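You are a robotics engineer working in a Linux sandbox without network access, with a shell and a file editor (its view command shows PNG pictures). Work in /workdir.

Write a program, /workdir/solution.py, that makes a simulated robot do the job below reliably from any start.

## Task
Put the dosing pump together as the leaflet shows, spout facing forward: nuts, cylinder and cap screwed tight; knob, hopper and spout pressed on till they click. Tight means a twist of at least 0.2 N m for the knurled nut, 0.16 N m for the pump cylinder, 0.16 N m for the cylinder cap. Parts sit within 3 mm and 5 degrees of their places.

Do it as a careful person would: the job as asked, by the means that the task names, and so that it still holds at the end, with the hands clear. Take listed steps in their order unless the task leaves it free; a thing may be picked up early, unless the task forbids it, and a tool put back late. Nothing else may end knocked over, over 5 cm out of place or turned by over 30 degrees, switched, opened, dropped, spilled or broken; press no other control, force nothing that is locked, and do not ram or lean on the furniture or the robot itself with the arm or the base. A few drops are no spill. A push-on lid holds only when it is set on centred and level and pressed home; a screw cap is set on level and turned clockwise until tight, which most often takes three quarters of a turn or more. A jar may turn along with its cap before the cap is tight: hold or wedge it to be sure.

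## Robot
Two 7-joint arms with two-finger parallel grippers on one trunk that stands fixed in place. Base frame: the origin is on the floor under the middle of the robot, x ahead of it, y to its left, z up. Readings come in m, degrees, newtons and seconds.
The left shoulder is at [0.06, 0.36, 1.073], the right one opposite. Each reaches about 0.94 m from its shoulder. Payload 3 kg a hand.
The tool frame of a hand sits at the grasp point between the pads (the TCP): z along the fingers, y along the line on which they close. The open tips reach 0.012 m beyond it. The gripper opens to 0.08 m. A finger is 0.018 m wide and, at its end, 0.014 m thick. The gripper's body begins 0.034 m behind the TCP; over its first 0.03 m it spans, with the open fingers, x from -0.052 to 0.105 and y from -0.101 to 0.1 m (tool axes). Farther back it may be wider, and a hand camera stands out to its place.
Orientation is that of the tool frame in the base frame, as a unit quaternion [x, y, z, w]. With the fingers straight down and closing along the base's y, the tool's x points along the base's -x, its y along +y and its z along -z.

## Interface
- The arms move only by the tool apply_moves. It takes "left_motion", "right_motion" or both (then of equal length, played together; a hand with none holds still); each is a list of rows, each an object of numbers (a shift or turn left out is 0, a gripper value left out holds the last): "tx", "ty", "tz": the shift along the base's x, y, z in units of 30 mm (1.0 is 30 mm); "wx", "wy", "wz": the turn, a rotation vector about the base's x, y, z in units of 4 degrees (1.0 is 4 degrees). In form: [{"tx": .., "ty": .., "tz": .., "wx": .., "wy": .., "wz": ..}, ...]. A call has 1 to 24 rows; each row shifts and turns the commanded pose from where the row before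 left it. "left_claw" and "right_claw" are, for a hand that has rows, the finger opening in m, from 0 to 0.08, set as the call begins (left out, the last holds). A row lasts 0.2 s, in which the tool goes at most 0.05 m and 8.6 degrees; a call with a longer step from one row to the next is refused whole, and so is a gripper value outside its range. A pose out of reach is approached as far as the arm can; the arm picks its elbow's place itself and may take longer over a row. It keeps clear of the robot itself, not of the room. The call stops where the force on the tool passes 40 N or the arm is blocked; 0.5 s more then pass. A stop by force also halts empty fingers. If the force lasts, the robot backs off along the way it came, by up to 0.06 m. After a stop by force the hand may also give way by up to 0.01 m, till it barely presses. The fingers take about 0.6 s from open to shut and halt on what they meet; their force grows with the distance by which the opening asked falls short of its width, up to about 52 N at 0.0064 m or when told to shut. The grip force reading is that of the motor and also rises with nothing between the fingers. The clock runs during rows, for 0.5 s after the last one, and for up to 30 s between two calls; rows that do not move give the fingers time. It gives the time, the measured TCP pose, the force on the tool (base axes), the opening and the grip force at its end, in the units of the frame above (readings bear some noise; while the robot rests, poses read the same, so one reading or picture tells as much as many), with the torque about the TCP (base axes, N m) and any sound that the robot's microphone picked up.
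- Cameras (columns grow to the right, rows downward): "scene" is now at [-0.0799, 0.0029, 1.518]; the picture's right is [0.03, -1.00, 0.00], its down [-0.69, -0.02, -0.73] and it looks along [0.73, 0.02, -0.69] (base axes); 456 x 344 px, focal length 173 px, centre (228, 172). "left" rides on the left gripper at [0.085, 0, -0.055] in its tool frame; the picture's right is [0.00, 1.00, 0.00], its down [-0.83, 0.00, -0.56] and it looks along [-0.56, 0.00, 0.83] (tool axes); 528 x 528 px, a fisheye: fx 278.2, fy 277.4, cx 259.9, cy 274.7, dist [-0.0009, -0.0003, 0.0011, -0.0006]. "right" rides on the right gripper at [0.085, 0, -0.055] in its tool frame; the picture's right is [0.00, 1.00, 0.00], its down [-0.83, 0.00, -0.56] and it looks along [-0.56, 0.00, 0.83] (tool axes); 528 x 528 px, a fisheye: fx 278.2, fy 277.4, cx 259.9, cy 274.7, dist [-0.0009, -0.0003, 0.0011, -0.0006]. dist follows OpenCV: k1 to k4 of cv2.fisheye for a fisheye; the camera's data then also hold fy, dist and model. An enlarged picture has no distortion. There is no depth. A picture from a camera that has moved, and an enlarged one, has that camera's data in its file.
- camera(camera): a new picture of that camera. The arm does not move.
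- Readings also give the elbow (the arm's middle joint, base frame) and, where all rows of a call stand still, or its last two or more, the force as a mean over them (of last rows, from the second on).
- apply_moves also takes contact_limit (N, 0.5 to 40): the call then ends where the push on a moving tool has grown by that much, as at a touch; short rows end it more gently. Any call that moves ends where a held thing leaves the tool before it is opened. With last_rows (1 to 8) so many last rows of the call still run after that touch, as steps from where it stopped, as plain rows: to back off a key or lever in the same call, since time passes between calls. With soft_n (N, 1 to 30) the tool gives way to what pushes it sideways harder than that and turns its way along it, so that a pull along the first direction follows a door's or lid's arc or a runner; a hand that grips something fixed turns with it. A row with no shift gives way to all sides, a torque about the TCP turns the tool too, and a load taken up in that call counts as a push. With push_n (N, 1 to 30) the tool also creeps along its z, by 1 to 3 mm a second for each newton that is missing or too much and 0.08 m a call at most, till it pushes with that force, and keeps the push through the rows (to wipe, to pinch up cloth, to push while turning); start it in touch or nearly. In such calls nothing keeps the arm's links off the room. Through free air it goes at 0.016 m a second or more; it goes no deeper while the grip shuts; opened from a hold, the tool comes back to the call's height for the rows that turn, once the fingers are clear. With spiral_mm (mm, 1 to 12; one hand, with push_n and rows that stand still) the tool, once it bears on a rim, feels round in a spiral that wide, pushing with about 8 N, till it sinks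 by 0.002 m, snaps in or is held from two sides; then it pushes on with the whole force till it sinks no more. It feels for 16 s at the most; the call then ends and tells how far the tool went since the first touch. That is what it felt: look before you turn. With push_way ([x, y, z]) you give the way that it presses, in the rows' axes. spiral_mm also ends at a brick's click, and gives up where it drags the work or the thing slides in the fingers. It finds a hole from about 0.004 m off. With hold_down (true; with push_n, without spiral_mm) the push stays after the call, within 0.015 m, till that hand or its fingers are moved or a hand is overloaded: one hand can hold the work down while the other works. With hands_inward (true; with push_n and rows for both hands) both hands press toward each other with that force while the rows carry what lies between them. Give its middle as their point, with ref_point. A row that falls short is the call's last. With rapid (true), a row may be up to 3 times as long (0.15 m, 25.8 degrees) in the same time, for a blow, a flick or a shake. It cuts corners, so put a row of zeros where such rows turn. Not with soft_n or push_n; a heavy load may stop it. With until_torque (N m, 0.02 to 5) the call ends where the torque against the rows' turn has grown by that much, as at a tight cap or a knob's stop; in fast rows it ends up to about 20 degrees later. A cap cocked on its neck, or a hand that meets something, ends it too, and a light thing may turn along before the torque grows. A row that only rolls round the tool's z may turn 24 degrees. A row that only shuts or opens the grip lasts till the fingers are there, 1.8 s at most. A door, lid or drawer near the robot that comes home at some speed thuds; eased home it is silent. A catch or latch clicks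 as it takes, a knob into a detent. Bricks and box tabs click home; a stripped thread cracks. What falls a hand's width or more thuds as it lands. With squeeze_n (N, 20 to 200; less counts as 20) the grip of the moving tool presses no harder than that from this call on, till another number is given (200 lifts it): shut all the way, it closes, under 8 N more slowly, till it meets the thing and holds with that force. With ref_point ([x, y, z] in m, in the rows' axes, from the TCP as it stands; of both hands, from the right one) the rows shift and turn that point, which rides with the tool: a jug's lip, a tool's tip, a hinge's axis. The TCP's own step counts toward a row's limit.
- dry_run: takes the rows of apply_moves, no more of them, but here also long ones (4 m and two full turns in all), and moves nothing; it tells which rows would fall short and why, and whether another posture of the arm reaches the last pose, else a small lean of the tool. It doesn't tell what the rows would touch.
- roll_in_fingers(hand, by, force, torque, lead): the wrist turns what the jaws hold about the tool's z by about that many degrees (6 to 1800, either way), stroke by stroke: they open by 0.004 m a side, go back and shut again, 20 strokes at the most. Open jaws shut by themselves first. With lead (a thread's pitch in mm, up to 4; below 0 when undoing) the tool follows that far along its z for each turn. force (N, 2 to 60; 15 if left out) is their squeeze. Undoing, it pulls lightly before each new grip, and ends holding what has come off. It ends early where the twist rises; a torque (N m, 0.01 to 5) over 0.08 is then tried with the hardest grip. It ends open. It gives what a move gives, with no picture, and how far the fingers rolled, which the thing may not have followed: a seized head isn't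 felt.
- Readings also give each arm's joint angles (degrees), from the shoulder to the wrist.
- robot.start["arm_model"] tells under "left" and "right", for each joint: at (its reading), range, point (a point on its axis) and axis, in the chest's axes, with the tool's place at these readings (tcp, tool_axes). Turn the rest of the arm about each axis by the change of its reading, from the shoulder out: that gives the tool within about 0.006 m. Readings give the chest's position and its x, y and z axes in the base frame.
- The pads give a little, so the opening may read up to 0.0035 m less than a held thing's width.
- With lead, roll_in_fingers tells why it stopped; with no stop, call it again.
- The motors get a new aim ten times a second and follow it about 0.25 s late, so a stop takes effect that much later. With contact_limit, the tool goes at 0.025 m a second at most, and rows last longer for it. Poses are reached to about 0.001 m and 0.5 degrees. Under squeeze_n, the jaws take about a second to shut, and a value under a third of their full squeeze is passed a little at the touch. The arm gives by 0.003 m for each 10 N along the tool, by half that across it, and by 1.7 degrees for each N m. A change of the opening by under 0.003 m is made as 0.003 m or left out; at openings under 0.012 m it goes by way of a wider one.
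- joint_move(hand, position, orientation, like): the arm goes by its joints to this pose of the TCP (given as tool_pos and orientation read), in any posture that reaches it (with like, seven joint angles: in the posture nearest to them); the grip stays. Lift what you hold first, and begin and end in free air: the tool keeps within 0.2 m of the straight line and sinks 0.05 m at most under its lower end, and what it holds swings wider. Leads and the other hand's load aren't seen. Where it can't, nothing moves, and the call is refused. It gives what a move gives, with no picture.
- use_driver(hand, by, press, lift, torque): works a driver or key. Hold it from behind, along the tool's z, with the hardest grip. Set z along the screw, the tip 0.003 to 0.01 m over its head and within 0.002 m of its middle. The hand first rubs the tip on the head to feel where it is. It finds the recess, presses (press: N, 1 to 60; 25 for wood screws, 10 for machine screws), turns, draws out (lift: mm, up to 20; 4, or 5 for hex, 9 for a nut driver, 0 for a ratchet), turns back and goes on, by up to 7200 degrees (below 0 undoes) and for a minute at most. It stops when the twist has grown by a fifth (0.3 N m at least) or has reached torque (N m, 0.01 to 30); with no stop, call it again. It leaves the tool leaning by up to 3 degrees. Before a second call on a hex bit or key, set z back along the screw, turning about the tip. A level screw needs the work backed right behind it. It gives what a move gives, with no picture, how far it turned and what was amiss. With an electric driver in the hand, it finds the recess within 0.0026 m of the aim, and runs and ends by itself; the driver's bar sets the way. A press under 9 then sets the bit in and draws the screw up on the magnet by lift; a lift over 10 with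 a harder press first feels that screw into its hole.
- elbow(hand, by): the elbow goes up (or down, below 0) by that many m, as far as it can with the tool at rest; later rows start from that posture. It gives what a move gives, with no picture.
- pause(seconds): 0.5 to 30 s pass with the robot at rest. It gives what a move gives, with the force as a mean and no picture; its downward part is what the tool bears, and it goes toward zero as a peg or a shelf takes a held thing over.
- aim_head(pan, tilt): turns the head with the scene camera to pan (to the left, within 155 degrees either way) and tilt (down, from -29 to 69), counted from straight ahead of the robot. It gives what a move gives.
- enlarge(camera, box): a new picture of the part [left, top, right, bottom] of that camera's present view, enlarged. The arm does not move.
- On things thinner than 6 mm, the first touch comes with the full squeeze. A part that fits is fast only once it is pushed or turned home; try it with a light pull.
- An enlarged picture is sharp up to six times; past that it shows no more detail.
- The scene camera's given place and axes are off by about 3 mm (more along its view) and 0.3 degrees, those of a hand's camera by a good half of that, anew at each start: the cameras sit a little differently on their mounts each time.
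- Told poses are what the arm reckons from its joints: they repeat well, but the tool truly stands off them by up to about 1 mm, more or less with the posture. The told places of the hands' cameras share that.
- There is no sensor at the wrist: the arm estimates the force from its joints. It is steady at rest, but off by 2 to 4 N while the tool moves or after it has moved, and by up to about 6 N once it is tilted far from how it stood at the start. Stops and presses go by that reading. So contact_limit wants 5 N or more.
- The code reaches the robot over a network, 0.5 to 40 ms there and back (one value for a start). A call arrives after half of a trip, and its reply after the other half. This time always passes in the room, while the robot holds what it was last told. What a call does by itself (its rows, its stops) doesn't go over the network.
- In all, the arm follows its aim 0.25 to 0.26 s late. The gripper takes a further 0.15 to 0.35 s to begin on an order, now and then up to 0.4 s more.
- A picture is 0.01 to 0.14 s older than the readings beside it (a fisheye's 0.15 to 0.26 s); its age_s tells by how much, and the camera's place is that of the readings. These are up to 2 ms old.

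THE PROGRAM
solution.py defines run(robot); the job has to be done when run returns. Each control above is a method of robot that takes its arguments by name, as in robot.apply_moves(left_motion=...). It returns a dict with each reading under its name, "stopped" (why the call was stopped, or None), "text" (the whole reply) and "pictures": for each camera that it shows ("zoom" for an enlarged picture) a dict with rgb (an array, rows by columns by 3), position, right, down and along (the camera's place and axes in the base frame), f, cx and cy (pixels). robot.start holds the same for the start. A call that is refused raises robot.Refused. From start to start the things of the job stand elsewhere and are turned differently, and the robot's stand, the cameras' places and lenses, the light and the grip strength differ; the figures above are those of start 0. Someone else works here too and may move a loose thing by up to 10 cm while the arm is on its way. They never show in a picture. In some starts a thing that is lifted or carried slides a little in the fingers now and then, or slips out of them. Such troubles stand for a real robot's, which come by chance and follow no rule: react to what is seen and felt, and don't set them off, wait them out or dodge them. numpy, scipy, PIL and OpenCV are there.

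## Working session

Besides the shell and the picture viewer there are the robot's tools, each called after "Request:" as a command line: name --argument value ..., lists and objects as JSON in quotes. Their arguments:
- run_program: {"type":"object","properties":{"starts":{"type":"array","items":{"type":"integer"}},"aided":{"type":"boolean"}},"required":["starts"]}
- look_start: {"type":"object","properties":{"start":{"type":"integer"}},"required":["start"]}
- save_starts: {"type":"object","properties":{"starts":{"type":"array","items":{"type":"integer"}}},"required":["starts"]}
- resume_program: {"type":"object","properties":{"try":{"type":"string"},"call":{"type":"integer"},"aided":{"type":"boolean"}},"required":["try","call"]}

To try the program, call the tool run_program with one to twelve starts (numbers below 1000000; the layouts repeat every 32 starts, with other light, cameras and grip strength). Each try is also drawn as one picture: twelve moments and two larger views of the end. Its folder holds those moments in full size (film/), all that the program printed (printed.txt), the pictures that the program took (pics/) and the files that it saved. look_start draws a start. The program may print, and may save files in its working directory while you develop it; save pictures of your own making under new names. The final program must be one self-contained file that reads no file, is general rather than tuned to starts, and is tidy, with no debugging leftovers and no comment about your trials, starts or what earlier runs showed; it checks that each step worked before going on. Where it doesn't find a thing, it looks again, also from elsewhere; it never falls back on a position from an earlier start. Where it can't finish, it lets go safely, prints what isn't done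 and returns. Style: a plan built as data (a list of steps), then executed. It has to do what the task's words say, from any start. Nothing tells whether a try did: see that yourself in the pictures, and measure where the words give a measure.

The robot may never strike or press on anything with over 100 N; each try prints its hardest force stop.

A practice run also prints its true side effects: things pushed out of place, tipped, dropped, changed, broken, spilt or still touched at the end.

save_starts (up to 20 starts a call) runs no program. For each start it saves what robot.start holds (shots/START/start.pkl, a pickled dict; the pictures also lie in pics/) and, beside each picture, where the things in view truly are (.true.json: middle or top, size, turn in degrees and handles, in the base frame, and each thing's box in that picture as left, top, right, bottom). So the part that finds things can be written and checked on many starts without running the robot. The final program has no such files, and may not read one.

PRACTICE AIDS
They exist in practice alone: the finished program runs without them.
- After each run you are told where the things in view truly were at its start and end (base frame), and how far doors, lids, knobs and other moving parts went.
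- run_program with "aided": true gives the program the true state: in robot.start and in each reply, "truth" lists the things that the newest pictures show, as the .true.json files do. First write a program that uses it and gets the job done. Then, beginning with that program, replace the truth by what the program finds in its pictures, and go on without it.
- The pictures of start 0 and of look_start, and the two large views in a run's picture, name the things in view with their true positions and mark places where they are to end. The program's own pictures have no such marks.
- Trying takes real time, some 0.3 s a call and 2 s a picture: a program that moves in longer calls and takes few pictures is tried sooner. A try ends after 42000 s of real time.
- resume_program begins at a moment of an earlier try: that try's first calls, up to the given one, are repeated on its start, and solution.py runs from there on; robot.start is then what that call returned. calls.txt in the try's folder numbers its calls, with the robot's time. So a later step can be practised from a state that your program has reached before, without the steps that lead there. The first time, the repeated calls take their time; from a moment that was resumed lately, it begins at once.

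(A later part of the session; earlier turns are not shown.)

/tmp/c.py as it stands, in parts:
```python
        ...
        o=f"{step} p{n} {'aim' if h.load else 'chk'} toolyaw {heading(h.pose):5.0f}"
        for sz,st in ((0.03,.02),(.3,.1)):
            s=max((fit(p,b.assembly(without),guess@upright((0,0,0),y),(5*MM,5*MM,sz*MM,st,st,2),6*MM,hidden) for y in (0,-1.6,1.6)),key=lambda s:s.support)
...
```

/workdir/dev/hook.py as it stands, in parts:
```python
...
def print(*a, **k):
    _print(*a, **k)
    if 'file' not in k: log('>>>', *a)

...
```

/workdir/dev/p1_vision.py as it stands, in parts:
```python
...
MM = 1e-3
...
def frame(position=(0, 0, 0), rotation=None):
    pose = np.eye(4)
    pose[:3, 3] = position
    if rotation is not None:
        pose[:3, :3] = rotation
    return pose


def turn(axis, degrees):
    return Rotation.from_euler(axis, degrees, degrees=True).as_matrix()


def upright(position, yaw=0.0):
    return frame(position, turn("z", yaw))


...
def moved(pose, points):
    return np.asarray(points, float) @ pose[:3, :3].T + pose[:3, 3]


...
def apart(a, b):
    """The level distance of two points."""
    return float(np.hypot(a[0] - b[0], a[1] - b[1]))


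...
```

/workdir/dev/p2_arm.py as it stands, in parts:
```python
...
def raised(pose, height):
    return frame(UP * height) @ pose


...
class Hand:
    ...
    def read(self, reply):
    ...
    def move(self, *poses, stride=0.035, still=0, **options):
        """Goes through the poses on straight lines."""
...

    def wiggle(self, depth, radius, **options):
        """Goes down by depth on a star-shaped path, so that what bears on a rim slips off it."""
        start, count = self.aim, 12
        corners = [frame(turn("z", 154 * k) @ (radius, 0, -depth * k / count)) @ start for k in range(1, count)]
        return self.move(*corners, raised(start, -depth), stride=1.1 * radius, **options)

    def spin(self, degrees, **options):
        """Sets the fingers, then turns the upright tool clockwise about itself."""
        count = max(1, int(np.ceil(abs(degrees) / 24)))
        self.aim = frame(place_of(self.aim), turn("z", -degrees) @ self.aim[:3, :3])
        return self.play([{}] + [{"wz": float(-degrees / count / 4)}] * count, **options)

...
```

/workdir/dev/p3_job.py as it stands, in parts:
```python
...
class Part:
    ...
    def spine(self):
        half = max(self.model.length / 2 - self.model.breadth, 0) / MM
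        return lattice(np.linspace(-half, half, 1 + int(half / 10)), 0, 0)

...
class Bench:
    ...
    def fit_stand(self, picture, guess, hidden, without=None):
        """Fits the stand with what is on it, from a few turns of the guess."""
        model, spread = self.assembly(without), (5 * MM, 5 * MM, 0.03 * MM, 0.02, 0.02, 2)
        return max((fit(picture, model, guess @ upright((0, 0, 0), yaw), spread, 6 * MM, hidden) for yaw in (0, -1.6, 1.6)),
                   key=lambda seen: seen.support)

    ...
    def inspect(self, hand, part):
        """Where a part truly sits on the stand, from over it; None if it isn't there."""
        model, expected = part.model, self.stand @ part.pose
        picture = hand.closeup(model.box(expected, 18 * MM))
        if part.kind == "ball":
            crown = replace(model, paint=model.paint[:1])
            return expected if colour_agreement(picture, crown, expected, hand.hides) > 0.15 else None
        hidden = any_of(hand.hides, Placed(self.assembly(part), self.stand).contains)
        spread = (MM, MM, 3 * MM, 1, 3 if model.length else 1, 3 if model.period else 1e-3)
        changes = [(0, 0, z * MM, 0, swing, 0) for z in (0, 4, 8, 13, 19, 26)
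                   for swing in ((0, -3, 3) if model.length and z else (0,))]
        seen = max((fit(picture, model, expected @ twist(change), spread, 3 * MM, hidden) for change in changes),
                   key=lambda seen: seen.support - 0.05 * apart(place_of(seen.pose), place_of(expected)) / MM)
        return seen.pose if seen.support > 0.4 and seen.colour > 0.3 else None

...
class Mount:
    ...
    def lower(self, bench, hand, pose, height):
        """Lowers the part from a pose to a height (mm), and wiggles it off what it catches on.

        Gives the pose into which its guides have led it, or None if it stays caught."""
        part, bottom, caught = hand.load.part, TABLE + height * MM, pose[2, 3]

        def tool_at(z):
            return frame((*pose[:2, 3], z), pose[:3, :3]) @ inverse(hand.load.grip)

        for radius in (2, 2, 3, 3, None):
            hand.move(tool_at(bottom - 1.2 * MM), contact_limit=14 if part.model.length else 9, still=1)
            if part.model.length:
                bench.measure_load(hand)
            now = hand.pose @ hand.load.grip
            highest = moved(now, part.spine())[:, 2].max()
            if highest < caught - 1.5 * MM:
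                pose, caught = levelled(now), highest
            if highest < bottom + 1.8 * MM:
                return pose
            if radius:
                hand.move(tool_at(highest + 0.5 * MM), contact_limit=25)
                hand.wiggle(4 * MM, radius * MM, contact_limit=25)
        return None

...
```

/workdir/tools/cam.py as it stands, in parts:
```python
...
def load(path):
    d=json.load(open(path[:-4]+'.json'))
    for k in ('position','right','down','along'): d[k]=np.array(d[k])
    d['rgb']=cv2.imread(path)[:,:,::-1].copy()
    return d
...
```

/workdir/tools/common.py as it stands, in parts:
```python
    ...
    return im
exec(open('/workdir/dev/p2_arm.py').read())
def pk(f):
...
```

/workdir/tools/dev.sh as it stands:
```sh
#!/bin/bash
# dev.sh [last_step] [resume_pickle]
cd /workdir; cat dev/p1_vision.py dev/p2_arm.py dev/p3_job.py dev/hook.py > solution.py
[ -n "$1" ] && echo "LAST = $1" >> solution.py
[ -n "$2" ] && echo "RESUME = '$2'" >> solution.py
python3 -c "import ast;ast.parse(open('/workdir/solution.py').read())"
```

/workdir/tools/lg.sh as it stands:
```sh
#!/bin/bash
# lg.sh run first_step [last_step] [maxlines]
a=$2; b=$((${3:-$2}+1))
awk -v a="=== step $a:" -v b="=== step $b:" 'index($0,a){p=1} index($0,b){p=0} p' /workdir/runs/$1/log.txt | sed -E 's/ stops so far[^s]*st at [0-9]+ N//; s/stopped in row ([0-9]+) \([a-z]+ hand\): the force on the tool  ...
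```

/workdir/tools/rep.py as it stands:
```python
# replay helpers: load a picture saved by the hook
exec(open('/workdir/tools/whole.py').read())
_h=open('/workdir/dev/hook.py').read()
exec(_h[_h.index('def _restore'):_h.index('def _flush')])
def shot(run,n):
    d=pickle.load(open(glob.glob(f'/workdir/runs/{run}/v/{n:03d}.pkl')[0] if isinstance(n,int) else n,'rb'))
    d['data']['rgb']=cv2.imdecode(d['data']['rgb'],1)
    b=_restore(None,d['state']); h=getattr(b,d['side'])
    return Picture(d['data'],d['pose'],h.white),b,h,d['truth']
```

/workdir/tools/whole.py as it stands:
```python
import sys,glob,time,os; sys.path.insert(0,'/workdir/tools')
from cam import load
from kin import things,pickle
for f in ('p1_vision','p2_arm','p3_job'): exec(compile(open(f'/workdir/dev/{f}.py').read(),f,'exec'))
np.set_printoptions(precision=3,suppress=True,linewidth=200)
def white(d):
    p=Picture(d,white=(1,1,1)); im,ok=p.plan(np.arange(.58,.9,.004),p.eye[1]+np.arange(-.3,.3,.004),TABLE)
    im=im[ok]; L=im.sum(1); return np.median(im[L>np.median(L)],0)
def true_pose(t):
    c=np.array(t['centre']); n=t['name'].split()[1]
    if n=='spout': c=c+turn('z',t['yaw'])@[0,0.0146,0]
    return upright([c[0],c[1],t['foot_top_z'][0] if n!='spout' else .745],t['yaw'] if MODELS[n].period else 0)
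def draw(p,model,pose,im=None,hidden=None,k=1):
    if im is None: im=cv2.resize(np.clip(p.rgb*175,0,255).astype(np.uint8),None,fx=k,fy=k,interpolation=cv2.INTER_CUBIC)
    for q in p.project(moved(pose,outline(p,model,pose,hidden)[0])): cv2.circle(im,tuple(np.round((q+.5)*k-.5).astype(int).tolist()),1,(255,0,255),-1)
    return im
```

```bash
cd /workdir && grep -h -o -i -E "heard.{0,80}" runs/032*/log.txt | sed 's/[0-9.]\+/N/g' | sort | uniq -c; grep -h roll_ runs/032_start4/log.txt | cut -c100-520 | head -4; python3 - <<'E'
p='/workdir/dev/p2_arm.py'; s=open(p).read()
a=s.index('    def wiggle('); b=s.index('    def spin(')
s=s[:a]+'''    def wiggle(self, depth, radius, pivot=None, **options):
        """Goes down by depth on a star-shaped path, so that what bears on a rim slips off it.

        With a pivot, the tool mostly swings to and fro about that point."""
        start, count, corners = self.aim, 12, []
        for k in range(1, count):
            offset = turn("z", 154 * k) @ (radius, 0, 0)
            change = frame(offset)
            if pivot is not None:
                change = upright(pivot + 0.3 * offset, np.degrees(offset[0] / apart(pivot, start[:, 3]))) @ frame(-pivot)
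            corners.append(raised(change @ start, -depth * k / count))
        return self.move(*corners, raised(start, -depth), stride=1.1 * radius, **options)

'''+s[b:]
open(p,'w').write(s)
p='/workdir/dev/p3_job.py'; s=open(p).read()
s=s.replace('''        for radius in (2, 2, 3, 3, None):
''','''        for radius, swinging in ((2, True), (2, False), (3, True), (3, False), (0, False)):
''')
s=s.replace('''            highest = moved(now, part.spine())[:, 2].max()
''','''            spine = moved(now, part.spine())
            highest, low_end = spine[:, 2].max(), spine[np.argmin(spine[:, 2])]
''')
s=s.replace('''                hand.wiggle(4 * MM, radius * MM, contact_limit=25)
''','''                one_end_in = highest > low_end[2] + 2.5 * MM
                hand.wiggle(4 * MM, radius * MM, low_end if swinging and one_end_in else None, contact_limit=25)
''')
s=s.replace("(5 * MM, 5 * MM, 0.03 * MM, 0.02, 0.02, 2)","(5 * MM, 5 * MM, 0.3 * MM, 0.02, 0.02, 2)")
s=s.replace("return seen.pose if seen.support > 0.4 and seen.colour > 0.3 else None","return seen.pose if seen.support > (0.45 if seen.colour > 0.3 else 0.6) else None")
open(p,'w').write(s)
E
sed -i 's/for sz,st in ((0.03,.02),(.3,.1)):/for sz,st in ((0.3,.02),):/' /tmp/c.py; python3 /tmp/c.py | grep -v chk
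```

```text
, 823.5] y80 l-0 q7 -45 ez1.14 F [-0.4, 0.0, -1.6] w41.3 fingers rolled: 1.0 strokes: 2 stopped: the twist at the wrist rose to the torque asked for
, 823.5] y26 l-0 q7 14 ez1.29 F [-0.3, 0.7, -1.5] w43.0 fingers rolled: 415.0 strokes: 5 stopped: the twist at the wrist rose to the torque asked for
, 867.9] y77 l0 q7 -39 ez1.26 F [1.0, 1.0, -0.7] w52.2 fingers rolled: 2.0 strokes: 2 stopped: the twist at the wrist rose to the torque asked for
032_start4
2 p19 aim toolyaw     1 | 0.68 -0.2 -0.2  0.1 y-0.21 t0.0
7 p47 aim toolyaw     2 | 0.52 -0.2  1.1  0.1 y 0.39 t0.0
8 p57 aim toolyaw  -179 | 0.54 -1.4  0.7  0.1 y-0.01 t0.0
8 p64 aim toolyaw  -180 | 0.59 -1.6 -0.4  0.2 y 0.10 t0.0
032_start6
2 p21 aim toolyaw   -16 | 0.75  1.0  0.1 -0.0 y-0.23 t0.0
7 p50 aim toolyaw   -16 | 0.48  1.1  0.7 -1.1 y-0.26 t0.0
8 p58 aim toolyaw   164 | 0.63 -0.6  0.1 -0.3 y 0.04 t0.0
032_start9
2 p17 aim toolyaw    19 | 0.67  0.0 -0.0  0.1 y-0.49 t0.0
7 p46 aim toolyaw    19 | 0.54  0.4  0.3  0.0 y-0.26 t0.0
8 p56 aim toolyaw    19 | 0.59  0.1  0.3 -0.1 y-0.25 t0.0
032_start10
2 p19 aim toolyaw    39 | 0.66  0.2  0.3 -0.1 y-0.37 t0.0
7 p47 aim toolyaw    39 | 0.54 -0.1  0.7  0.5 y-0.65 t0.0
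8 p55 aim toolyaw    38 | 0.61 -0.3  1.2  0.4 y-0.43 t0.0
```

```bash
cd /workdir && tools/dev.sh
```

```text
(no output)
```

Request:
run_program --starts '[8,25,13,1]' --aided true

```text
start 8: the program ran to its end; ended at 311 s after 193 calls; force stops 0; side effects: none; picture: runs/033_start8/film.png
truly, at the start (base frame, m): pump stand middle [0.795, 0.14, 0.78], turned 74.0 degrees; valve block middle [0.804, 0.541, 0.76], turned -25.0 degrees; pump gasket middle [0.771, 0.468, 0.758], turned -25.0 degrees; valve cover middle [0.737, 0.394, 0.755], turned -25.0 degrees; valve seat middle [0.732, -0.064, 0.757], turned -87.0 degrees; valve ball middle [0.666, -0.067, 0.753], turned -87.0 degrees; valve seat middle [0.736, -0.139, 0.757], turned -87.0 degrees; valve ball middle [0.67, -0.143, 0.753], turned -87.0 degrees; pump piston middle [0.868, -0.133, 0.795], turned -87.0 degrees; knurled nut middle [0.674, -0.219, 0.754], turned -87.0 degrees; knurled nut middle [0.74, -0.215, 0.754], turned -87.0 degrees; pump cylinder middle [0.864, -0.057, 0.783], turned -87.0 degrees; cylinder cap middle [0.798, -0.06, 0.753], turned -87.0 degrees; piston knob middle [0.802, -0.136, 0.756], turned -87.0 degrees; pump hopper middle [0.872, -0.209, 0.791], turned -87.0 degrees; pump spout middle [0.801, -0.227, 0.767], turned 3.0 degrees
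truly, at the end (base frame, m): pump stand middle [0.626, 0.093, 0.78], turned 93.0 degrees; valve block middle [0.627, 0.093, 0.769], turned -87.0 degrees; pump gasket middle [0.627, 0.094, 0.785], turned -87.0 degrees; valve cover middle [0.737, 0.394, 0.755], turned -25.0 degrees; valve seat middle [0.624, 0.148, 0.778], turned -69.0 degrees; valve ball middle [0.624, 0.148, 0.78], turned -68.0 degrees; valve seat middle [0.63, 0.038, 0.778], turned -70.0 degrees; valve ball middle [0.63, 0.037, 0.78], turned -69.0 degrees; pump piston middle [0.869, -0.134, 0.795], turned -87.0 degrees; knurled nut middle [0.675, -0.22, 0.754], turned -87.0 degrees; knurled nut middle [0.741, -0.217, 0.754], turned -87.0 degrees; pump cylinder middle [0.864, -0.058, 0.783], turned -87.0 degrees; cylinder cap middle [0.799, -0.062, 0.753], turned -87.0 degrees; piston knob middle [0.803, -0.137, 0.756], turned -87.0 degrees; pump hopper middle [0.873, -0.21, 0.791], turned -87.0 degrees; pump spout middle [0.803, -0.228, 0.767], turned 3.0 degrees
Done: finding the parts
Done: bringing the stand within reach
Done: setting the block in
Done: setting the seat in on the IN side
Done: setting the seat in on the OUT side
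Done: setting the ball in on the IN side
Done: setting the ball in on the OUT side
Done: setting the gasket in
Setback in setting the cover in: no hand can take the cover to its place
Setback in setting the cover in: no hand can take the cover to its place
Setback in setting the cover in: no hand can take the cover to its place
Setback in setting the cover in: no hand can take the cover to its place
Setback in setting the cover in: no hand can take the cover to its place
Not done: setting the cover in
Not done: setting the nut in on the IN side and screwing it tight
Not done: setting the nut in on the OUT side and screwing it tight
Not done: setting the cylinder in and screwing it tight
Not done: setting the piston in
Not done: setting the cap in and screwing it tight
Not done: setting the knob in and pressing it on
Not done: setting the hopper in on the IN side and pressing it on
Not done: setting the spout in on the OUT side and pressing it on

start 25: the program ran to its end; ended at 869 s after 444 calls; force stops 0; side effects: none; picture: runs/033_start25/film.png
truly, at the start (base frame, m): pump stand middle [0.76, 0.123, 0.78], turned -148.0 degrees; valve block middle [0.805, 0.508, 0.76], turned 0.0 degrees; pump gasket middle [0.805, 0.427, 0.758], turned 0.0 degrees; valve cover middle [0.805, 0.346, 0.755], turned 0.0 degrees; valve seat middle [0.755, -0.096, 0.757], turned -94.0 degrees; valve ball middle [0.689, -0.091, 0.753], turned -94.0 degrees; valve seat middle [0.749, -0.172, 0.757], turned -94.0 degrees; valve ball middle [0.683, -0.167, 0.753], turned -94.0 degrees; pump piston middle [0.881, -0.181, 0.795], turned -94.0 degrees; knurled nut middle [0.678, -0.243, 0.754], turned -94.0 degrees; knurled nut middle [0.744, -0.248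, 0.754], turned -94.0 degrees; pump cylinder middle [0.886, -0.106, 0.783], turned -94.0 degrees; cylinder cap middle [0.821, -0.101, 0.753], turned -94.0 degrees; piston knob middle [0.815, -0.177, 0.756], turned -94.0 degrees; pump hopper middle [0.875, -0.257, 0.791], turned -94.0 degrees; pump spout middle [0.804, -0.267, 0.767], turned -4.0 degrees
truly, at the end (base frame, m): pump stand middle [0.683, 0.095, 0.78], turned 129.0 degrees; valve block middle [0.684, 0.095, 0.769], turned -51.0 degrees; pump gasket middle [0.684, 0.095, 0.785], turned -51.0 degrees; valve cover middle [0.685, 0.095, 0.797], turned 129.0 degrees; valve seat middle [0.719, 0.052, 0.778], turned -85.0 degrees; valve ball middle [0.718, 0.052, 0.78], turned -86.0 degrees; valve seat middle [0.649, 0.137, 0.778], turned -69.0 degrees; valve ball middle [0.65, 0.138, 0.78], turned -70.0 degrees; pump piston middle [0.685, 0.095, 0.862], turned -67.0 degrees; knurled nut middle [0.742, 0.023, 0.816], turned -90.0 degrees; knurled nut middle [0.625, 0.167, 0.816], turned -76.0 degrees; pump cylinder middle [0.685, 0.095, 0.835], turned -68.0 degrees; cylinder cap middle [0.685, 0.095, 0.872], turned -66.0 degrees; piston knob middle [0.685, 0.095, 0.915], turned -70.0 degrees; pump hopper middle [0.719, 0.053, 0.843], turned -24.0 degrees; pump spout middle [0.666, 0.151, 0.819], turned 130.0 degrees
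Done: finding the parts
Done: bringing the stand within reach
Done: setting the block in
Done: setting the seat in on the IN side
Done: setting the seat in on the OUT side
Done: setting the ball in on the IN side
Done: setting the ball in on the OUT side
Done: setting the gasket in
Done: setting the cover in
Done: setting the nut in on the IN side and screwing it tight
Done: setting the nut in on the OUT side and screwing it tight
Done: setting the cylinder in and screwing it tight
Done: setting the piston in
Done: setting the cap in and screwing it tight
Done: setting the knob in and pressing it on
Done: setting the hopper in on the IN side and pressing it on
Done: setting the spout in on the OUT side and pressing it on

start 13: the program ran to its end; ended at 221 s after 143 calls; force stops 0; side effects: none; picture: runs/033_start13/film.png
truly, at the start (base frame, m): pump stand middle [0.717, 0.01, 0.78], turned -22.0 degrees; valve block middle [0.79, 0.399, 0.76], turned -6.0 degrees; pump gasket middle [0.781, 0.319, 0.758], turned -6.0 degrees; valve cover middle [0.773, 0.238, 0.755], turned -6.0 degrees; valve seat middle [0.777, -0.223, 0.757], turned -108.0 degrees; valve ball middle [0.714, -0.202, 0.753], turned -108.0 degrees; valve seat middle [0.753, -0.295, 0.757], turned -108.0 degrees; valve ball middle [0.691, -0.274, 0.753], turned -108.0 degrees; pump piston middle [0.879, -0.336, 0.795], turned -108.0 degrees; knurled nut middle [0.667, -0.347, 0.754], turned -108.0 degrees; knurled nut middle [0.73, -0.367, 0.754], turned -108.0 degrees; pump cylinder middle [0.902, -0.264, 0.783], turned -108.0 degrees; cylinder cap middle [0.84, -0.243, 0.753], turned -108.0 degrees; piston knob middle [0.816, -0.316, 0.756], turned -108.0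 degrees; pump hopper middle [0.855, -0.408, 0.791], turned -108.0 degrees; pump spout middle [0.783, -0.4, 0.767], turned -18.0 degrees
truly, at the end (base frame, m): pump stand middle [0.693, 0.044, 0.78], turned -51.0 degrees; valve block middle [0.693, 0.044, 0.769], turned -51.0 degrees; pump gasket middle [0.768, 0.289, 0.754], turned -6.0 degrees; valve cover middle [0.773, 0.238, 0.755], turned -6.0 degrees; valve seat middle [0.659, 0.088, 0.778], turned -85.0 degrees; valve ball middle [0.659, 0.088, 0.78], turned -84.0 degrees; valve seat middle [0.727, 0.001, 0.778], turned -86.0 degrees; valve ball middle [0.728, 0.001, 0.78], turned -85.0 degrees; pump piston middle [0.879, -0.336, 0.795], turned -108.0 degrees; knurled nut middle [0.667, -0.347, 0.754], turned -108.0 degrees; knurled nut middle [0.73, -0.367, 0.754], turned -108.0 degrees; pump cylinder middle [0.902, -0.264, 0.783], turned -108.0 degrees; cylinder cap middle [0.84, -0.243, 0.753], turned -108.0 degrees; piston knob middle [0.816, -0.316, 0.756], turned -108.0 degrees; pump hopper middle [0.855, -0.408, 0.791], turned -108.0 degrees; pump spout middle [0.783, -0.4, 0.767], turned -18.0 degrees
Done: finding the parts
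Done: bringing the stand within reach
Done: setting the block in
Done: setting the seat in on the IN side
Done: setting the seat in on the OUT side
Done: setting the ball in on the IN side
Done: setting the ball in on the OUT side
Setback in setting the gasket in: stopped in row 5 (left hand): the held thing left the tool; the commanded pose is now the measured one
Setback in setting the gasket in: no hand can take the gasket to its place
Setback in setting the gasket in: no hand can take the gasket to its place
Setback in setting the gasket in: no hand can take the gasket to its place
Setback in setting the gasket in: no hand can take the gasket to its place
Not done: setting the gasket in
Not done: setting the cover in
Not done: setting the nut in on the IN side and screwing it tight
Not done: setting the nut in on the OUT side and screwing it tight
Not done: setting the cylinder in and screwing it tight
Not done: setting the piston in
Not done: setting the cap in and screwing it tight
Not done: setting the knob in and pressing it on
Not done: setting the hopper in on the IN side and pressing it on
Not done: setting the spout in on the OUT side and pressing it on

start 1: the program ran to its end; ended at 702 s after 447 calls; force stops 0; side effects: none; picture: runs/033_start1/film.png
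truly, at the start (base frame, m): pump stand middle [0.776, 0.034, 0.78], turned 71.0 degrees; valve block middle [0.81, 0.416, 0.76], turned -13.0 degrees; pump gasket middle [0.792, 0.337, 0.758], turned -13.0 degrees; valve cover middle [0.774, 0.258, 0.755], turned -13.0 degrees; valve seat middle [0.772, -0.204, 0.757], turned -92.0 degrees; valve ball middle [0.706, -0.201, 0.753], turned -92.0 degrees; valve seat middle [0.77, -0.28, 0.757], turned -92.0 degrees; valve ball middle [0.704, -0.277, 0.753], turned -92.0 degrees; pump piston middle [0.901, -0.284, 0.795], turned -92.0 degrees; knurled nut middle [0.701, -0.353, 0.754], turned -92.0 degrees; knurled nut middle [0.767, -0.356, 0.754], turned -92.0 degrees; pump cylinder middle [0.904, -0.208, 0.783], turned -92.0 degrees; cylinder cap middle [0.838, -0.206, 0.753], turned -92.0 degrees; piston knob middle [0.836, -0.282, 0.756], turned -92.0 degrees; pump hopper middle [0.899, -0.36, 0.791], turned -92.0 degrees; pump spout middle [0.828, -0.372, 0.767], turned -2.0 degrees
truly, at the end (base frame, m): pump stand middle [0.696, 0.034, 0.78], turned 108.0 degrees; valve block middle [0.696, 0.034, 0.769], turned -72.0 degrees; pump gasket middle [0.696, 0.035, 0.785], turned -72.0 degrees; valve cover middle [0.696, 0.034, 0.797], turned 108.0 degrees; valve seat middle [0.712, -0.018, 0.778], turned -74.0 degrees; valve ball middle [0.679, 0.087, 0.78], turned -75.0 degrees; valve seat middle [0.679, 0.087, 0.778], turned -66.0 degrees; valve ball middle [0.713, -0.018, 0.78], turned -40.0 degrees; pump piston middle [0.942, -0.271, 0.757], turned -71.0 degrees; knurled nut middle [0.725, -0.054, 0.816], turned -92.0 degrees; knurled nut middle [0.668, 0.123, 0.816], turned -71.0 degrees; pump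 cylinder middle [0.696, 0.034, 0.835], turned -73.0 degrees; cylinder cap middle [0.838, -0.206, 0.753], turned -92.0 degrees; piston knob middle [0.836, -0.282, 0.756], turned -92.0 degrees; pump hopper middle [0.899, -0.36, 0.791], turned -92.0 degrees; pump spout middle [0.827, -0.372, 0.767], turned -2.0 degrees
Done: finding the parts
Done: bringing the stand within reach
Done: setting the block in
Done: setting the seat in on the IN side
Done: setting the seat in on the OUT side
Done: setting the ball in on the IN side
Done: setting the ball in on the OUT side
Done: setting the gasket in
Done: setting the cover in
Done: setting the nut in on the IN side and screwing it tight
Setback in setting the nut in on the OUT side and screwing it tight: stopped in row 3 (right hand): the held thing left the tool; the commanded pose is now the measured one
Done: setting the nut in on the OUT side and screwing it tight
Done: setting the cylinder in and screwing it tight
Setback in setting the piston in: stopped in row 4 (right hand): the held thing left the tool; the commanded pose is now the measured one
Setback in setting the piston in: the piston is not where it was
Setback in setting the piston in: the piston is nowhere to be seen
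Setback in setting the piston in: the piston is not where it was
Setback in setting the piston in: the piston is nowhere to be seen
Not done: setting the piston in
Not done: setting the cap in and screwing it tight
Not done: setting the knob in and pressing it on
Not done: setting the hopper in on the IN side and pressing it on
Not done: setting the spout in on the OUT side and pressing it on
```

```bash
cd /workdir; f(){ W=170 tools/lg.sh $1 $2 $2 900 | grep -v ' fit ' | awk -v n=$3 '{print} /Setback/{c++} c{k++} k>n{exit}'; }; f 033_start13 7 4; f 033_start1 10 8; f 033_start1 12 4; grep -h "left the tool" runs/033*/log.txt | grep -v '>>>' | cut -c150-600
```

```text
122 === step 7: setting the gasket in   cpu 26 wall 233
123 R r22 dt5.4  [499.4,-420.2,999.5] y-53 l-0 q7 47 F [3.1,-2.3,-1.1] w24.5
124 L r15 dt3.5 claw: 0.064 [780.2,317.5,869.9] y-6 l0 q7 -5 F [-0.7,-1.0,1.5] w63.9
126 L r3 dt1.3  [781.3,317.8,790.7] y-6 l0 q7 -5 F [-1.2,-0.4,0.7] w63.9
127 L r1 dt1.8 cl: 8 [780.8,318.1,760.6] y-6 l0 q7 -5 F [-1.3,-1.0,1.8] w63.9
128 L r2 dt1.7 sq: 20,claw: 0.0 [780.8,318.1,760.5] y-6 l0 q7 -5 F [-1.3,-0.9,1.6] w47.3
129 L r3 dt1.2  [781.0,318.0,780.4] y-6 l0 q7 -5 F [-1.5,-0.4,1.0] w47.3
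130 L r16 dt1.3  [750.6,249.2,840.5] y-16 l0 q7 -7 F [-0.1,-1.1,0.8] w42.2 stopped in row 5 (left hand): the held thing left the tool
130 >>> Setback in setting the gasket in: stopped in row 5 (left hand): the held thing left the tool
131 L r1 dt1.1 claw: 0.0542 [750.8,248.8,840.2] y-15 l-0 q7 -7 F [-0.2,-0.3,1.0] w54.1
132 L r3 dt2.1 cl: 20 [750.6,248.9,869.9] y-15 l-0 q7 -7 F [-0.5,0.6,0.4] w54.1
133 L r9 dt2.4 claw: 0.08 [710.7,248.8,1009.9] y-0 l0 q7 9 F [-0.3,-1.5,0.9] w79.9
134 >>> Setback in setting the gasket in: no hand can take the gasket to its place
203 === step 10: setting the nut in on the OUT side and screwing it tight   cpu 33 wall 678
204 R r13 dt4.0 claw: 0.048 [769.2,-354.8,805.6] y30 l0 q7 -27 F [-1.0,0.1,0.2] w48.0
206 R r1 dt0.9  [767.4,-354.8,791.7] y30 l0 q7 -27 F [-1.7,0.1,0.6] w48.0
207 R r1 dt1.7 cl: 8 [766.2,-354.7,761.6] y30 l0 q7 -27 F [-0.1,-0.9,0.5] w48.0
208 R r2 dt2.2 sq: 30,claw: 0.0 [766.2,-354.7,761.6] y30 l0 q7 -27 F [-0.3,-0.6,0.4] w27.1
209 R r3 dt1.2  [767.3,-354.9,780.8] y30 l0 q7 -27 F [-0.7,-1.3,-0.3] w27.1
210 R r20 dt1.2  [767.1,-355.1,856.4] y30 l0 q7 -28 F [-1.3,0.9,-0.3] w9.3 stopped in row 3 (right hand): the held thing left the tool
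210 >>> Setback in setting the nut in on the OUT side and screwing it tight: stopped in row 3 (right hand): the held thing left the tool
211 R r1 dt1.3 claw: 0.0213 [767.1,-355.1,856.5] y30 l0 q7 -28 F [-0.3,1.4,-1.0] w21.5
212 R r3 dt2.1 cl: 20 [766.8,-355.2,886.2] y30 l0 q7 -28 F [0.2,-0.1,-1.8] w21.5
213 R r12 dt2.9 claw: 0.08 [726.9,-355.2,1009.7] y-0 l0 q7 0 F [0.3,-0.1,-0.5] w80.0
218 R r11 dt3.4 claw: 0.048 [769.6,-355.3,806.0] y0 l0 q7 0 F [0.0,0.8,-0.3] w47.6
220 R r1 dt0.9  [769.6,-355.5,791.2] y0 l0 q7 0 F [-0.2,-0.2,-0.3] w47.6
221 R r1 dt1.7 cl: 8 [769.1,-355.5,761.3] y0 l0 q7 0 F [1.0,0.9,1.4] w47.6
222 R r2 dt1.9 sq: 30,claw: 0.0 [769.1,-355.4,761.3] y0 l0 q7 0 F [1.0,0.4,1.7] w27.1
223 R r3 dt1.1  [768.7,-355.2,780.5] y0 l-0 q7 0 F [1.0,-0.1,-3.4] w27.1
287 === step 12: setting the piston in   cpu 41 wall 1039
288 R r15 dt5.3 claw: 0.035 [902.3,-283.7,875.0] y0 l20 q7 5 F [0.4,0.8,0.1] w35.3
290 R r1 dt0.9  [901.7,-283.4,860.5] y0 l20 q7 6 F [0.3,0.2,0.1] w35.3
291 R r1 dt1.7 cl: 8 [901.1,-283.4,830.3] y0 l20 q7 6 F [-1.8,0.6,-1.6] w35.3
292 R r2 dt1.9 sq: 30,claw: 0.0 [901.2,-283.5,829.8] y0 l20 q7 6 F [-1.2,0.6,-1.7] w10.0
293 R r3 dt1.1  [901.1,-283.5,849.3] y0 l20 q7 6 F [-0.6,1.7,-2.2] w10.0
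294 R r18 dt1.3  [900.9,-283.7,968.3] y0 l20 q7 5 F [1.0,1.7,-0.3] w0.0 stopped in row 4 (right hand): the held thing left the tool
294 >>> Setback in setting the piston in: stopped in row 4 (right hand): the held thing left the tool
295 R r1 dt0.9 claw: 0.012 [900.9,-283.6,968.3] y0 l20 q7 5 F [0.7,1.5,-0.5] w12.0
296 R r3 dt2.1 cl: 20 [901.4,-283.5,998.0] y0 l20 q7 5 F [0.1,0.2,-2.3] w12.0
297 R r6 dt1.7 claw: 0.08 [816.9,-287.4,1011.1] y0 l0 q7 5 F [0.5,0.5,0.9] w80.0
302 R r5 dt2.1 claw: 0.08 [800.2,-199.8,1010.0] y0 l0 q7 12 F [0.9,-2.3,1.1] w80.0
 left the tool; the commanded pose is now the measured one
ft the tool; the commanded pose is now the measured one
left the tool; the commanded pose is now the measured one
```

View /workdir/runs/033_start1/film.png

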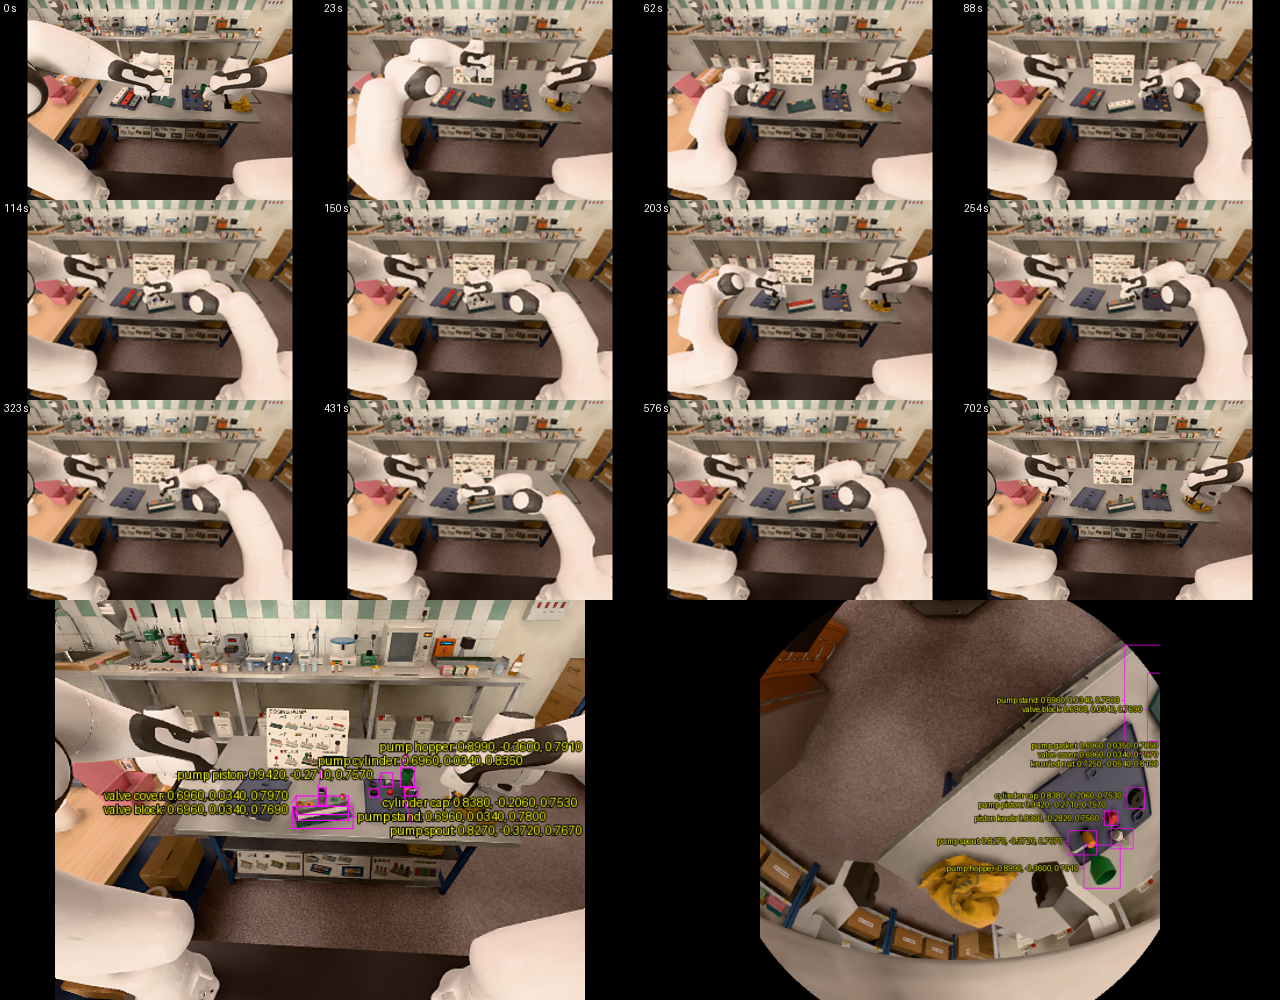

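```bash
cd /workdir
cat > /tmp/e.py <<'E'
exec(open('/workdir/tools/rep.py').read())
n=max(int(f[-7:-4]) for f in glob.glob('/workdir/runs/033_start1/v/*.pkl'))
for k in range(n,n-60,-1):
    p,b,h,tr=shot('033_start1',k)
    t=[t for t in tr if 'piston' in t['name'].split()[-1]]
    if t: print(k,t[0]); break
p,b,h,tr=shot('033_start13',max(int(f[-7:-4]) for f in glob.glob('/workdir/runs/033_start13/v/*.pkl')))
print([t for t in tr if 'gasket' in t['name']])
E
python3 /tmp/e.py; cat tools/inhand.py | head -30; python3 tools/inhand.py 033 2>&1 | cut -c1-220 | head -20;  python3 tools/inhand.py 032 2>&1 | cut -c1-220 | head; grep -c "left the tool" runs/02[89]*/printed.txt | grep -v ':0'
```

```text
193 {'name': 'pump piston', 'centre': [0.942, -0.271, 0.757], 'size': [0.025, 0.025, 0.1], 'yaw': -71.0, 'tilt': 92, 'foot_top_z': [0.74, 0.773]}
[{'name': 'pump gasket', 'centre': [0.768, 0.289, 0.754], 'size': [0.216, 0.048, 0.003], 'yaw': -6.0, 'tilt': 18, 'foot_top_z': [0.745, 0.762]}]
import sys,re,glob
for run in sorted(glob.glob('/workdir/runs/'+sys.argv[1]+'_start*')):
    out=[]
    for l in open(run+'/log.txt'):
        m=re.search(r'fit (\w+) sup ([\d.]+) col ([\d.]+) at \[([^\]]*)\] yaw \S+ tilt (\S+) shift \[([^\]]*)\](.*)',l)
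        if not m or m[1] in('stand','None','tray'): continue
        at=[float(x) for x in m[4].split(',')]; sh=[float(x) for x in m[6].split(',')]
        z=re.search(r' z (\S+) ',m[7]); z=float(z[1]) if z else 0
        if at[2]>806 and m[1] not in('piston','cap','knob') or at[2]>900 or m[1]=='piston' and at[2]>860:
            flag='*' if abs(sh[2])>2 or abs(z)>2 or float(m[2])<.5 else ''
            out.append(f"{m[1][:4]}{flag}"+(f"(s{m[2]} dz{sh[2]} ez{z})" if flag else ''))
    print(run.split('/')[-1],' '.join(out))
033_start1 bloc bloc bloc bloc*(s0.86 dz2.9 ez-0.4) bloc*(s0.86 dz2.9 ez-0.4) bloc*(s0.86 dz2.9 ez-0.4) bloc*(s0.80 dz6.9 ez-0.5) bloc*(s0.28 dz2.0 ez-5.4) bloc*(s0.80 dz6.9 ez-0.4) bloc bloc bloc bloc*(s0.88 dz4.0 ez-1.
033_start13 bloc bloc bloc bloc*(s0.84 dz2.8 ez-1.5) bloc*(s0.84 dz2.7 ez-1.5) bloc*(s0.84 dz2.8 ez-1.5) bloc*(s0.29 dz2.0 ez-6.2) bloc*(s0.44 dz2.7 ez-5.6) bloc*(s0.16 dz0.1 ez-8.2) bloc bloc bloc bloc*(s0.83 dz4.0 ez0.
033_start25 bloc*(s0.91 dz-1.9 ez-2.1) bloc*(s0.91 dz-1.9 ez-2.1) bloc*(s0.91 dz-1.9 ez-2.1) bloc*(s0.91 dz2.1 ez-2.1) bloc*(s0.91 dz2.1 ez-2.1) bloc*(s0.91 dz2.1 ez-2.1) bloc*(s0.47 dz4.0 ez-4.2) bloc*(s0.15 dz-0.1 ez-8
033_start8 bloc bloc bloc bloc*(s0.87 dz3.2 ez-0.9) bloc*(s0.86 dz3.2 ez-0.9) bloc*(s0.87 dz3.2 ez-0.9) bloc*(s0.87 dz7.2 ez-0.8) bloc*(s0.88 dz7.2 ez-0.8) bloc*(s0.11 dz1.3 ez-6.7) bloc bloc bloc bloc*(s0.83 dz3.9 ez-0.
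032_start10 bloc bloc bloc bloc*(s0.80 dz3.0 ez-1.2) bloc*(s0.81 dz3.0 ez-1.2) bloc*(s0.80 dz3.0 ez-1.2) bloc*(s0.27 dz3.6 ez-4.6) bloc*(s0.42 dz2.9 ez-5.2) bloc*(s0.41 dz5.7 ez-2.4) bloc bloc bloc bloc*(s0.78 dz3.9 ez-1
032_start4 bloc bloc bloc bloc*(s0.83 dz2.6 ez-0.8) bloc*(s0.83 dz2.6 ez-0.8) bloc*(s0.83 dz2.6 ez-0.8) bloc*(s0.78 dz6.5 ez-0.8) bloc*(s0.54 dz6.1 ez-1.2) bloc*(s0.80 dz6.5 ez-0.8) bloc bloc bloc bloc*(s0.72 dz4.0 ez-1.
032_start6 bloc bloc bloc bloc*(s0.83 dz2.7 ez-0.5) bloc*(s0.83 dz2.7 ez-0.5) bloc*(s0.83 dz2.7 ez-0.5) bloc*(s0.30 dz3.5 ez-3.7) bloc*(s0.27 dz0.6 ez-6.6) bloc*(s0.29 dz2.9 ez-4.3) bloc bloc bloc bloc*(s0.81 dz4.0 ez-1.
032_start9 bloc bloc bloc bloc*(s0.87 dz2.9 ez-1.2) bloc*(s0.80 dz2.8 ez-1.2) bloc*(s0.87 dz2.8 ez-1.3) bloc*(s0.80 dz6.9 ez-1.2) bloc*(s0.13 dz1.0 ez-7.0) bloc*(s0.81 dz6.9 ez-1.2) bloc bloc bloc bloc*(s0.87 dz4.0 ez-0.
runs/028_start0/printed.txt:1
runs/028_start1/printed.txt:1
runs/028_start3/printed.txt:1
```

```bash
cd /workdir && for s in 0 1 3; do grep -B3 -m1 "left the tool" runs/028_start$s/log.txt | cut -c1-200; grep "left the tool" runs/028_start$s/printed.txt | cut -c1-80; done; cat > tools/slides.py <<'E'
import sys,glob,pickle,numpy as np
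for run in sorted(sum([glob.glob('/workdir/runs/'+a+'_start*') for a in sys.argv[1:]],[])):
    prev=None; out=[]; k=0
    for f in sorted(glob.glob(run+'/v/*.pkl')):
        d=pickle.load(open(f,'rb')); L=[h['load'] for h in d['state']['hands'] if h['load']]
        if not L: prev=None; continue
        (kind,*_),grip,_=L[0]
        if prev is None: k=0; prev=grip
        k+=1
        if k==2:
            dz=(np.linalg.inv(prev)@grip)[2,3]*1e3; out.append(kind[:3]+(f'({dz:.0f})' if abs(dz)>2 else ''))
    print(run.split('/')[-1],' '.join(out),'| drops',open(run+'/printed.txt').read().count('left the tool'))
E
python3 tools/slides.py 028 029 032 033
```

```text
[ 130  200.8]     fit gasket sup 0.78 col 0.98 at [546.0, 61.2, 843.9] yaw 57.7 tilt 0.6 shift [0.0, 0.1, -0.4] | err [-0.0, -0.8] z 0.9 yaw -0.3 tilt 0
[ 131  200.8] picture 41 left closeup f192
[ 131  200.8]     fit stand sup 0.55 col 0.00 at [641.3, 0.2, 740.0] yaw 57.3 tilt 0.0 shift [-1.7, -0.0, -0.0] | err [-0.7, 0.2] z -0.0 yaw 0.3 tilt 0
[ 132  202.8]   L apply r4 dt2.0  [641.2, -0.3, 846.9] y-123 l-0 q7 -89 ez1.26 F [0.8, -0.7, -0.7] w36.2 stopped in row 4 (left hand): the held thing left the tool; the commanded pose is now the measu
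Setback in setting the gasket in: stopped in row 4 (left hand): the held thing l
[ 143  240.4]   L apply r3 dt3.9 {'push_n': 8, 'push_way': [0, 0, -1], 'spiral_mm': 3} [664.1, -50.7, 822.9] y-3 l-2 q7 28 ez1.21 F [2.4, 0.3, 0.1] w47.9 the left tool went since the first touch: [0.0
[ 144  241.6]   L apply r2 dt1.2 {'contact_limit': 16} [664.1, -50.7, 822.9] y-3 l-2 q7 28 ez1.21 F [2.5, 0.5, 0.0] w47.9 stopped in row 2 (left hand): the force on the tool changed by as much as was 
[ 145  246.1]   L apply r3 dt4.5 {'push_n': 8, 'push_way': [0, 0, -1], 'spiral_mm': 3} [663.7, -51.2, 821.5] y-2 l-2 q7 29 ez1.21 F [0.4, 1.1, -3.8] w47.9 the left tool went since the first touch: [-0
[ 146  248.2]   L apply r1 dt2.1 {'contact_limit': 25} [662.5, -49.6, 856.7] y-3 l0 q7 29 ez1.23 F [2.1, -0.8, -0.1] w31.9 stopped in row 1 (left hand): the held thing left the tool; the commanded pos
Setback in setting the cover in: stopped in row 1 (left hand): the held thing le
[ 102  160.6]   R apply r2 dt2.5 {'contact_limit': 8} [653.4, -205.9, 764.1] y-15 l0 q7 29 ez1.26 F [0.1, 1.2, 1.4] w35.3
[ 103  162.7]   R apply r2 dt2.1 {'squeeze_n': 20, 'claw': 0.0} [653.4, -206.0, 764.2] y-15 l0 q7 29 ez1.26 F [0.2, 1.2, 1.4] w14.4
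[ 104  163.8]   R apply r3 dt1.1  [653.6, -206.1, 784.3] y-15 l0 q7 29 ez1.28 F [0.5, 0.2, 0.4] w14.4
[ 105  165.8]   R apply r13 dt2.0  [685.8, -48.1, 831.0] y-0 l-0 q7 29 ez1.25 F [1.0, -0.1, 0.9] w6.5 stopped in row 9 (right hand): the held thing left the tool; the commanded pose is now the measure
Setback in setting the ball in on the OUT side: stopped in row 9 (right hand): t
028_start0 blo(-8) sea sea bal bal gas | drops 1
028_start1 blo(-5) sea sea bal bal gas cov(-5) | drops 1
028_start2 blo sea(-4) sea(-4) bal | drops 0
028_start3 blo sea sea bal | drops 1
029_start10 blo sea cov | drops 0
029_start11 blo sea sea bal bal gas | drops 0
029_start12 blo sea sea bal bal gas | drops 0
029_start4 blo sea sea bal bal gas cov nut cyl pis cap kno hop spo | drops 0
029_start5 blo sea sea bal bal gas | drops 0
029_start6 blo sea sea bal bal gas(-4) | drops 0
029_start7 blo sea sea bal bal gas(-4) cov nut cyl pis cap hop spo | drops 0
029_start9 blo sea(3) | drops 0
032_start10 blo sea sea bal bal gas cov nut nut cyl pis | drops 0
032_start4 blo sea sea bal bal gas cov nut nut cyl pis | drops 0
032_start6 blo sea sea bal bal gas cov nut nut cyl pis | drops 0
032_start9 blo sea sea bal bal gas cov nut nut cyl pis | drops 0
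033_start1 blo sea sea bal bal gas cov nut nut cyl | drops 2
033_start13 blo sea sea bal bal | drops 1
033_start25 blo sea sea bal bal gas cov nut nut cyl pis cap kno hop spo | drops 0
033_start8 blo sea sea bal bal(3) gas | drops 0
```

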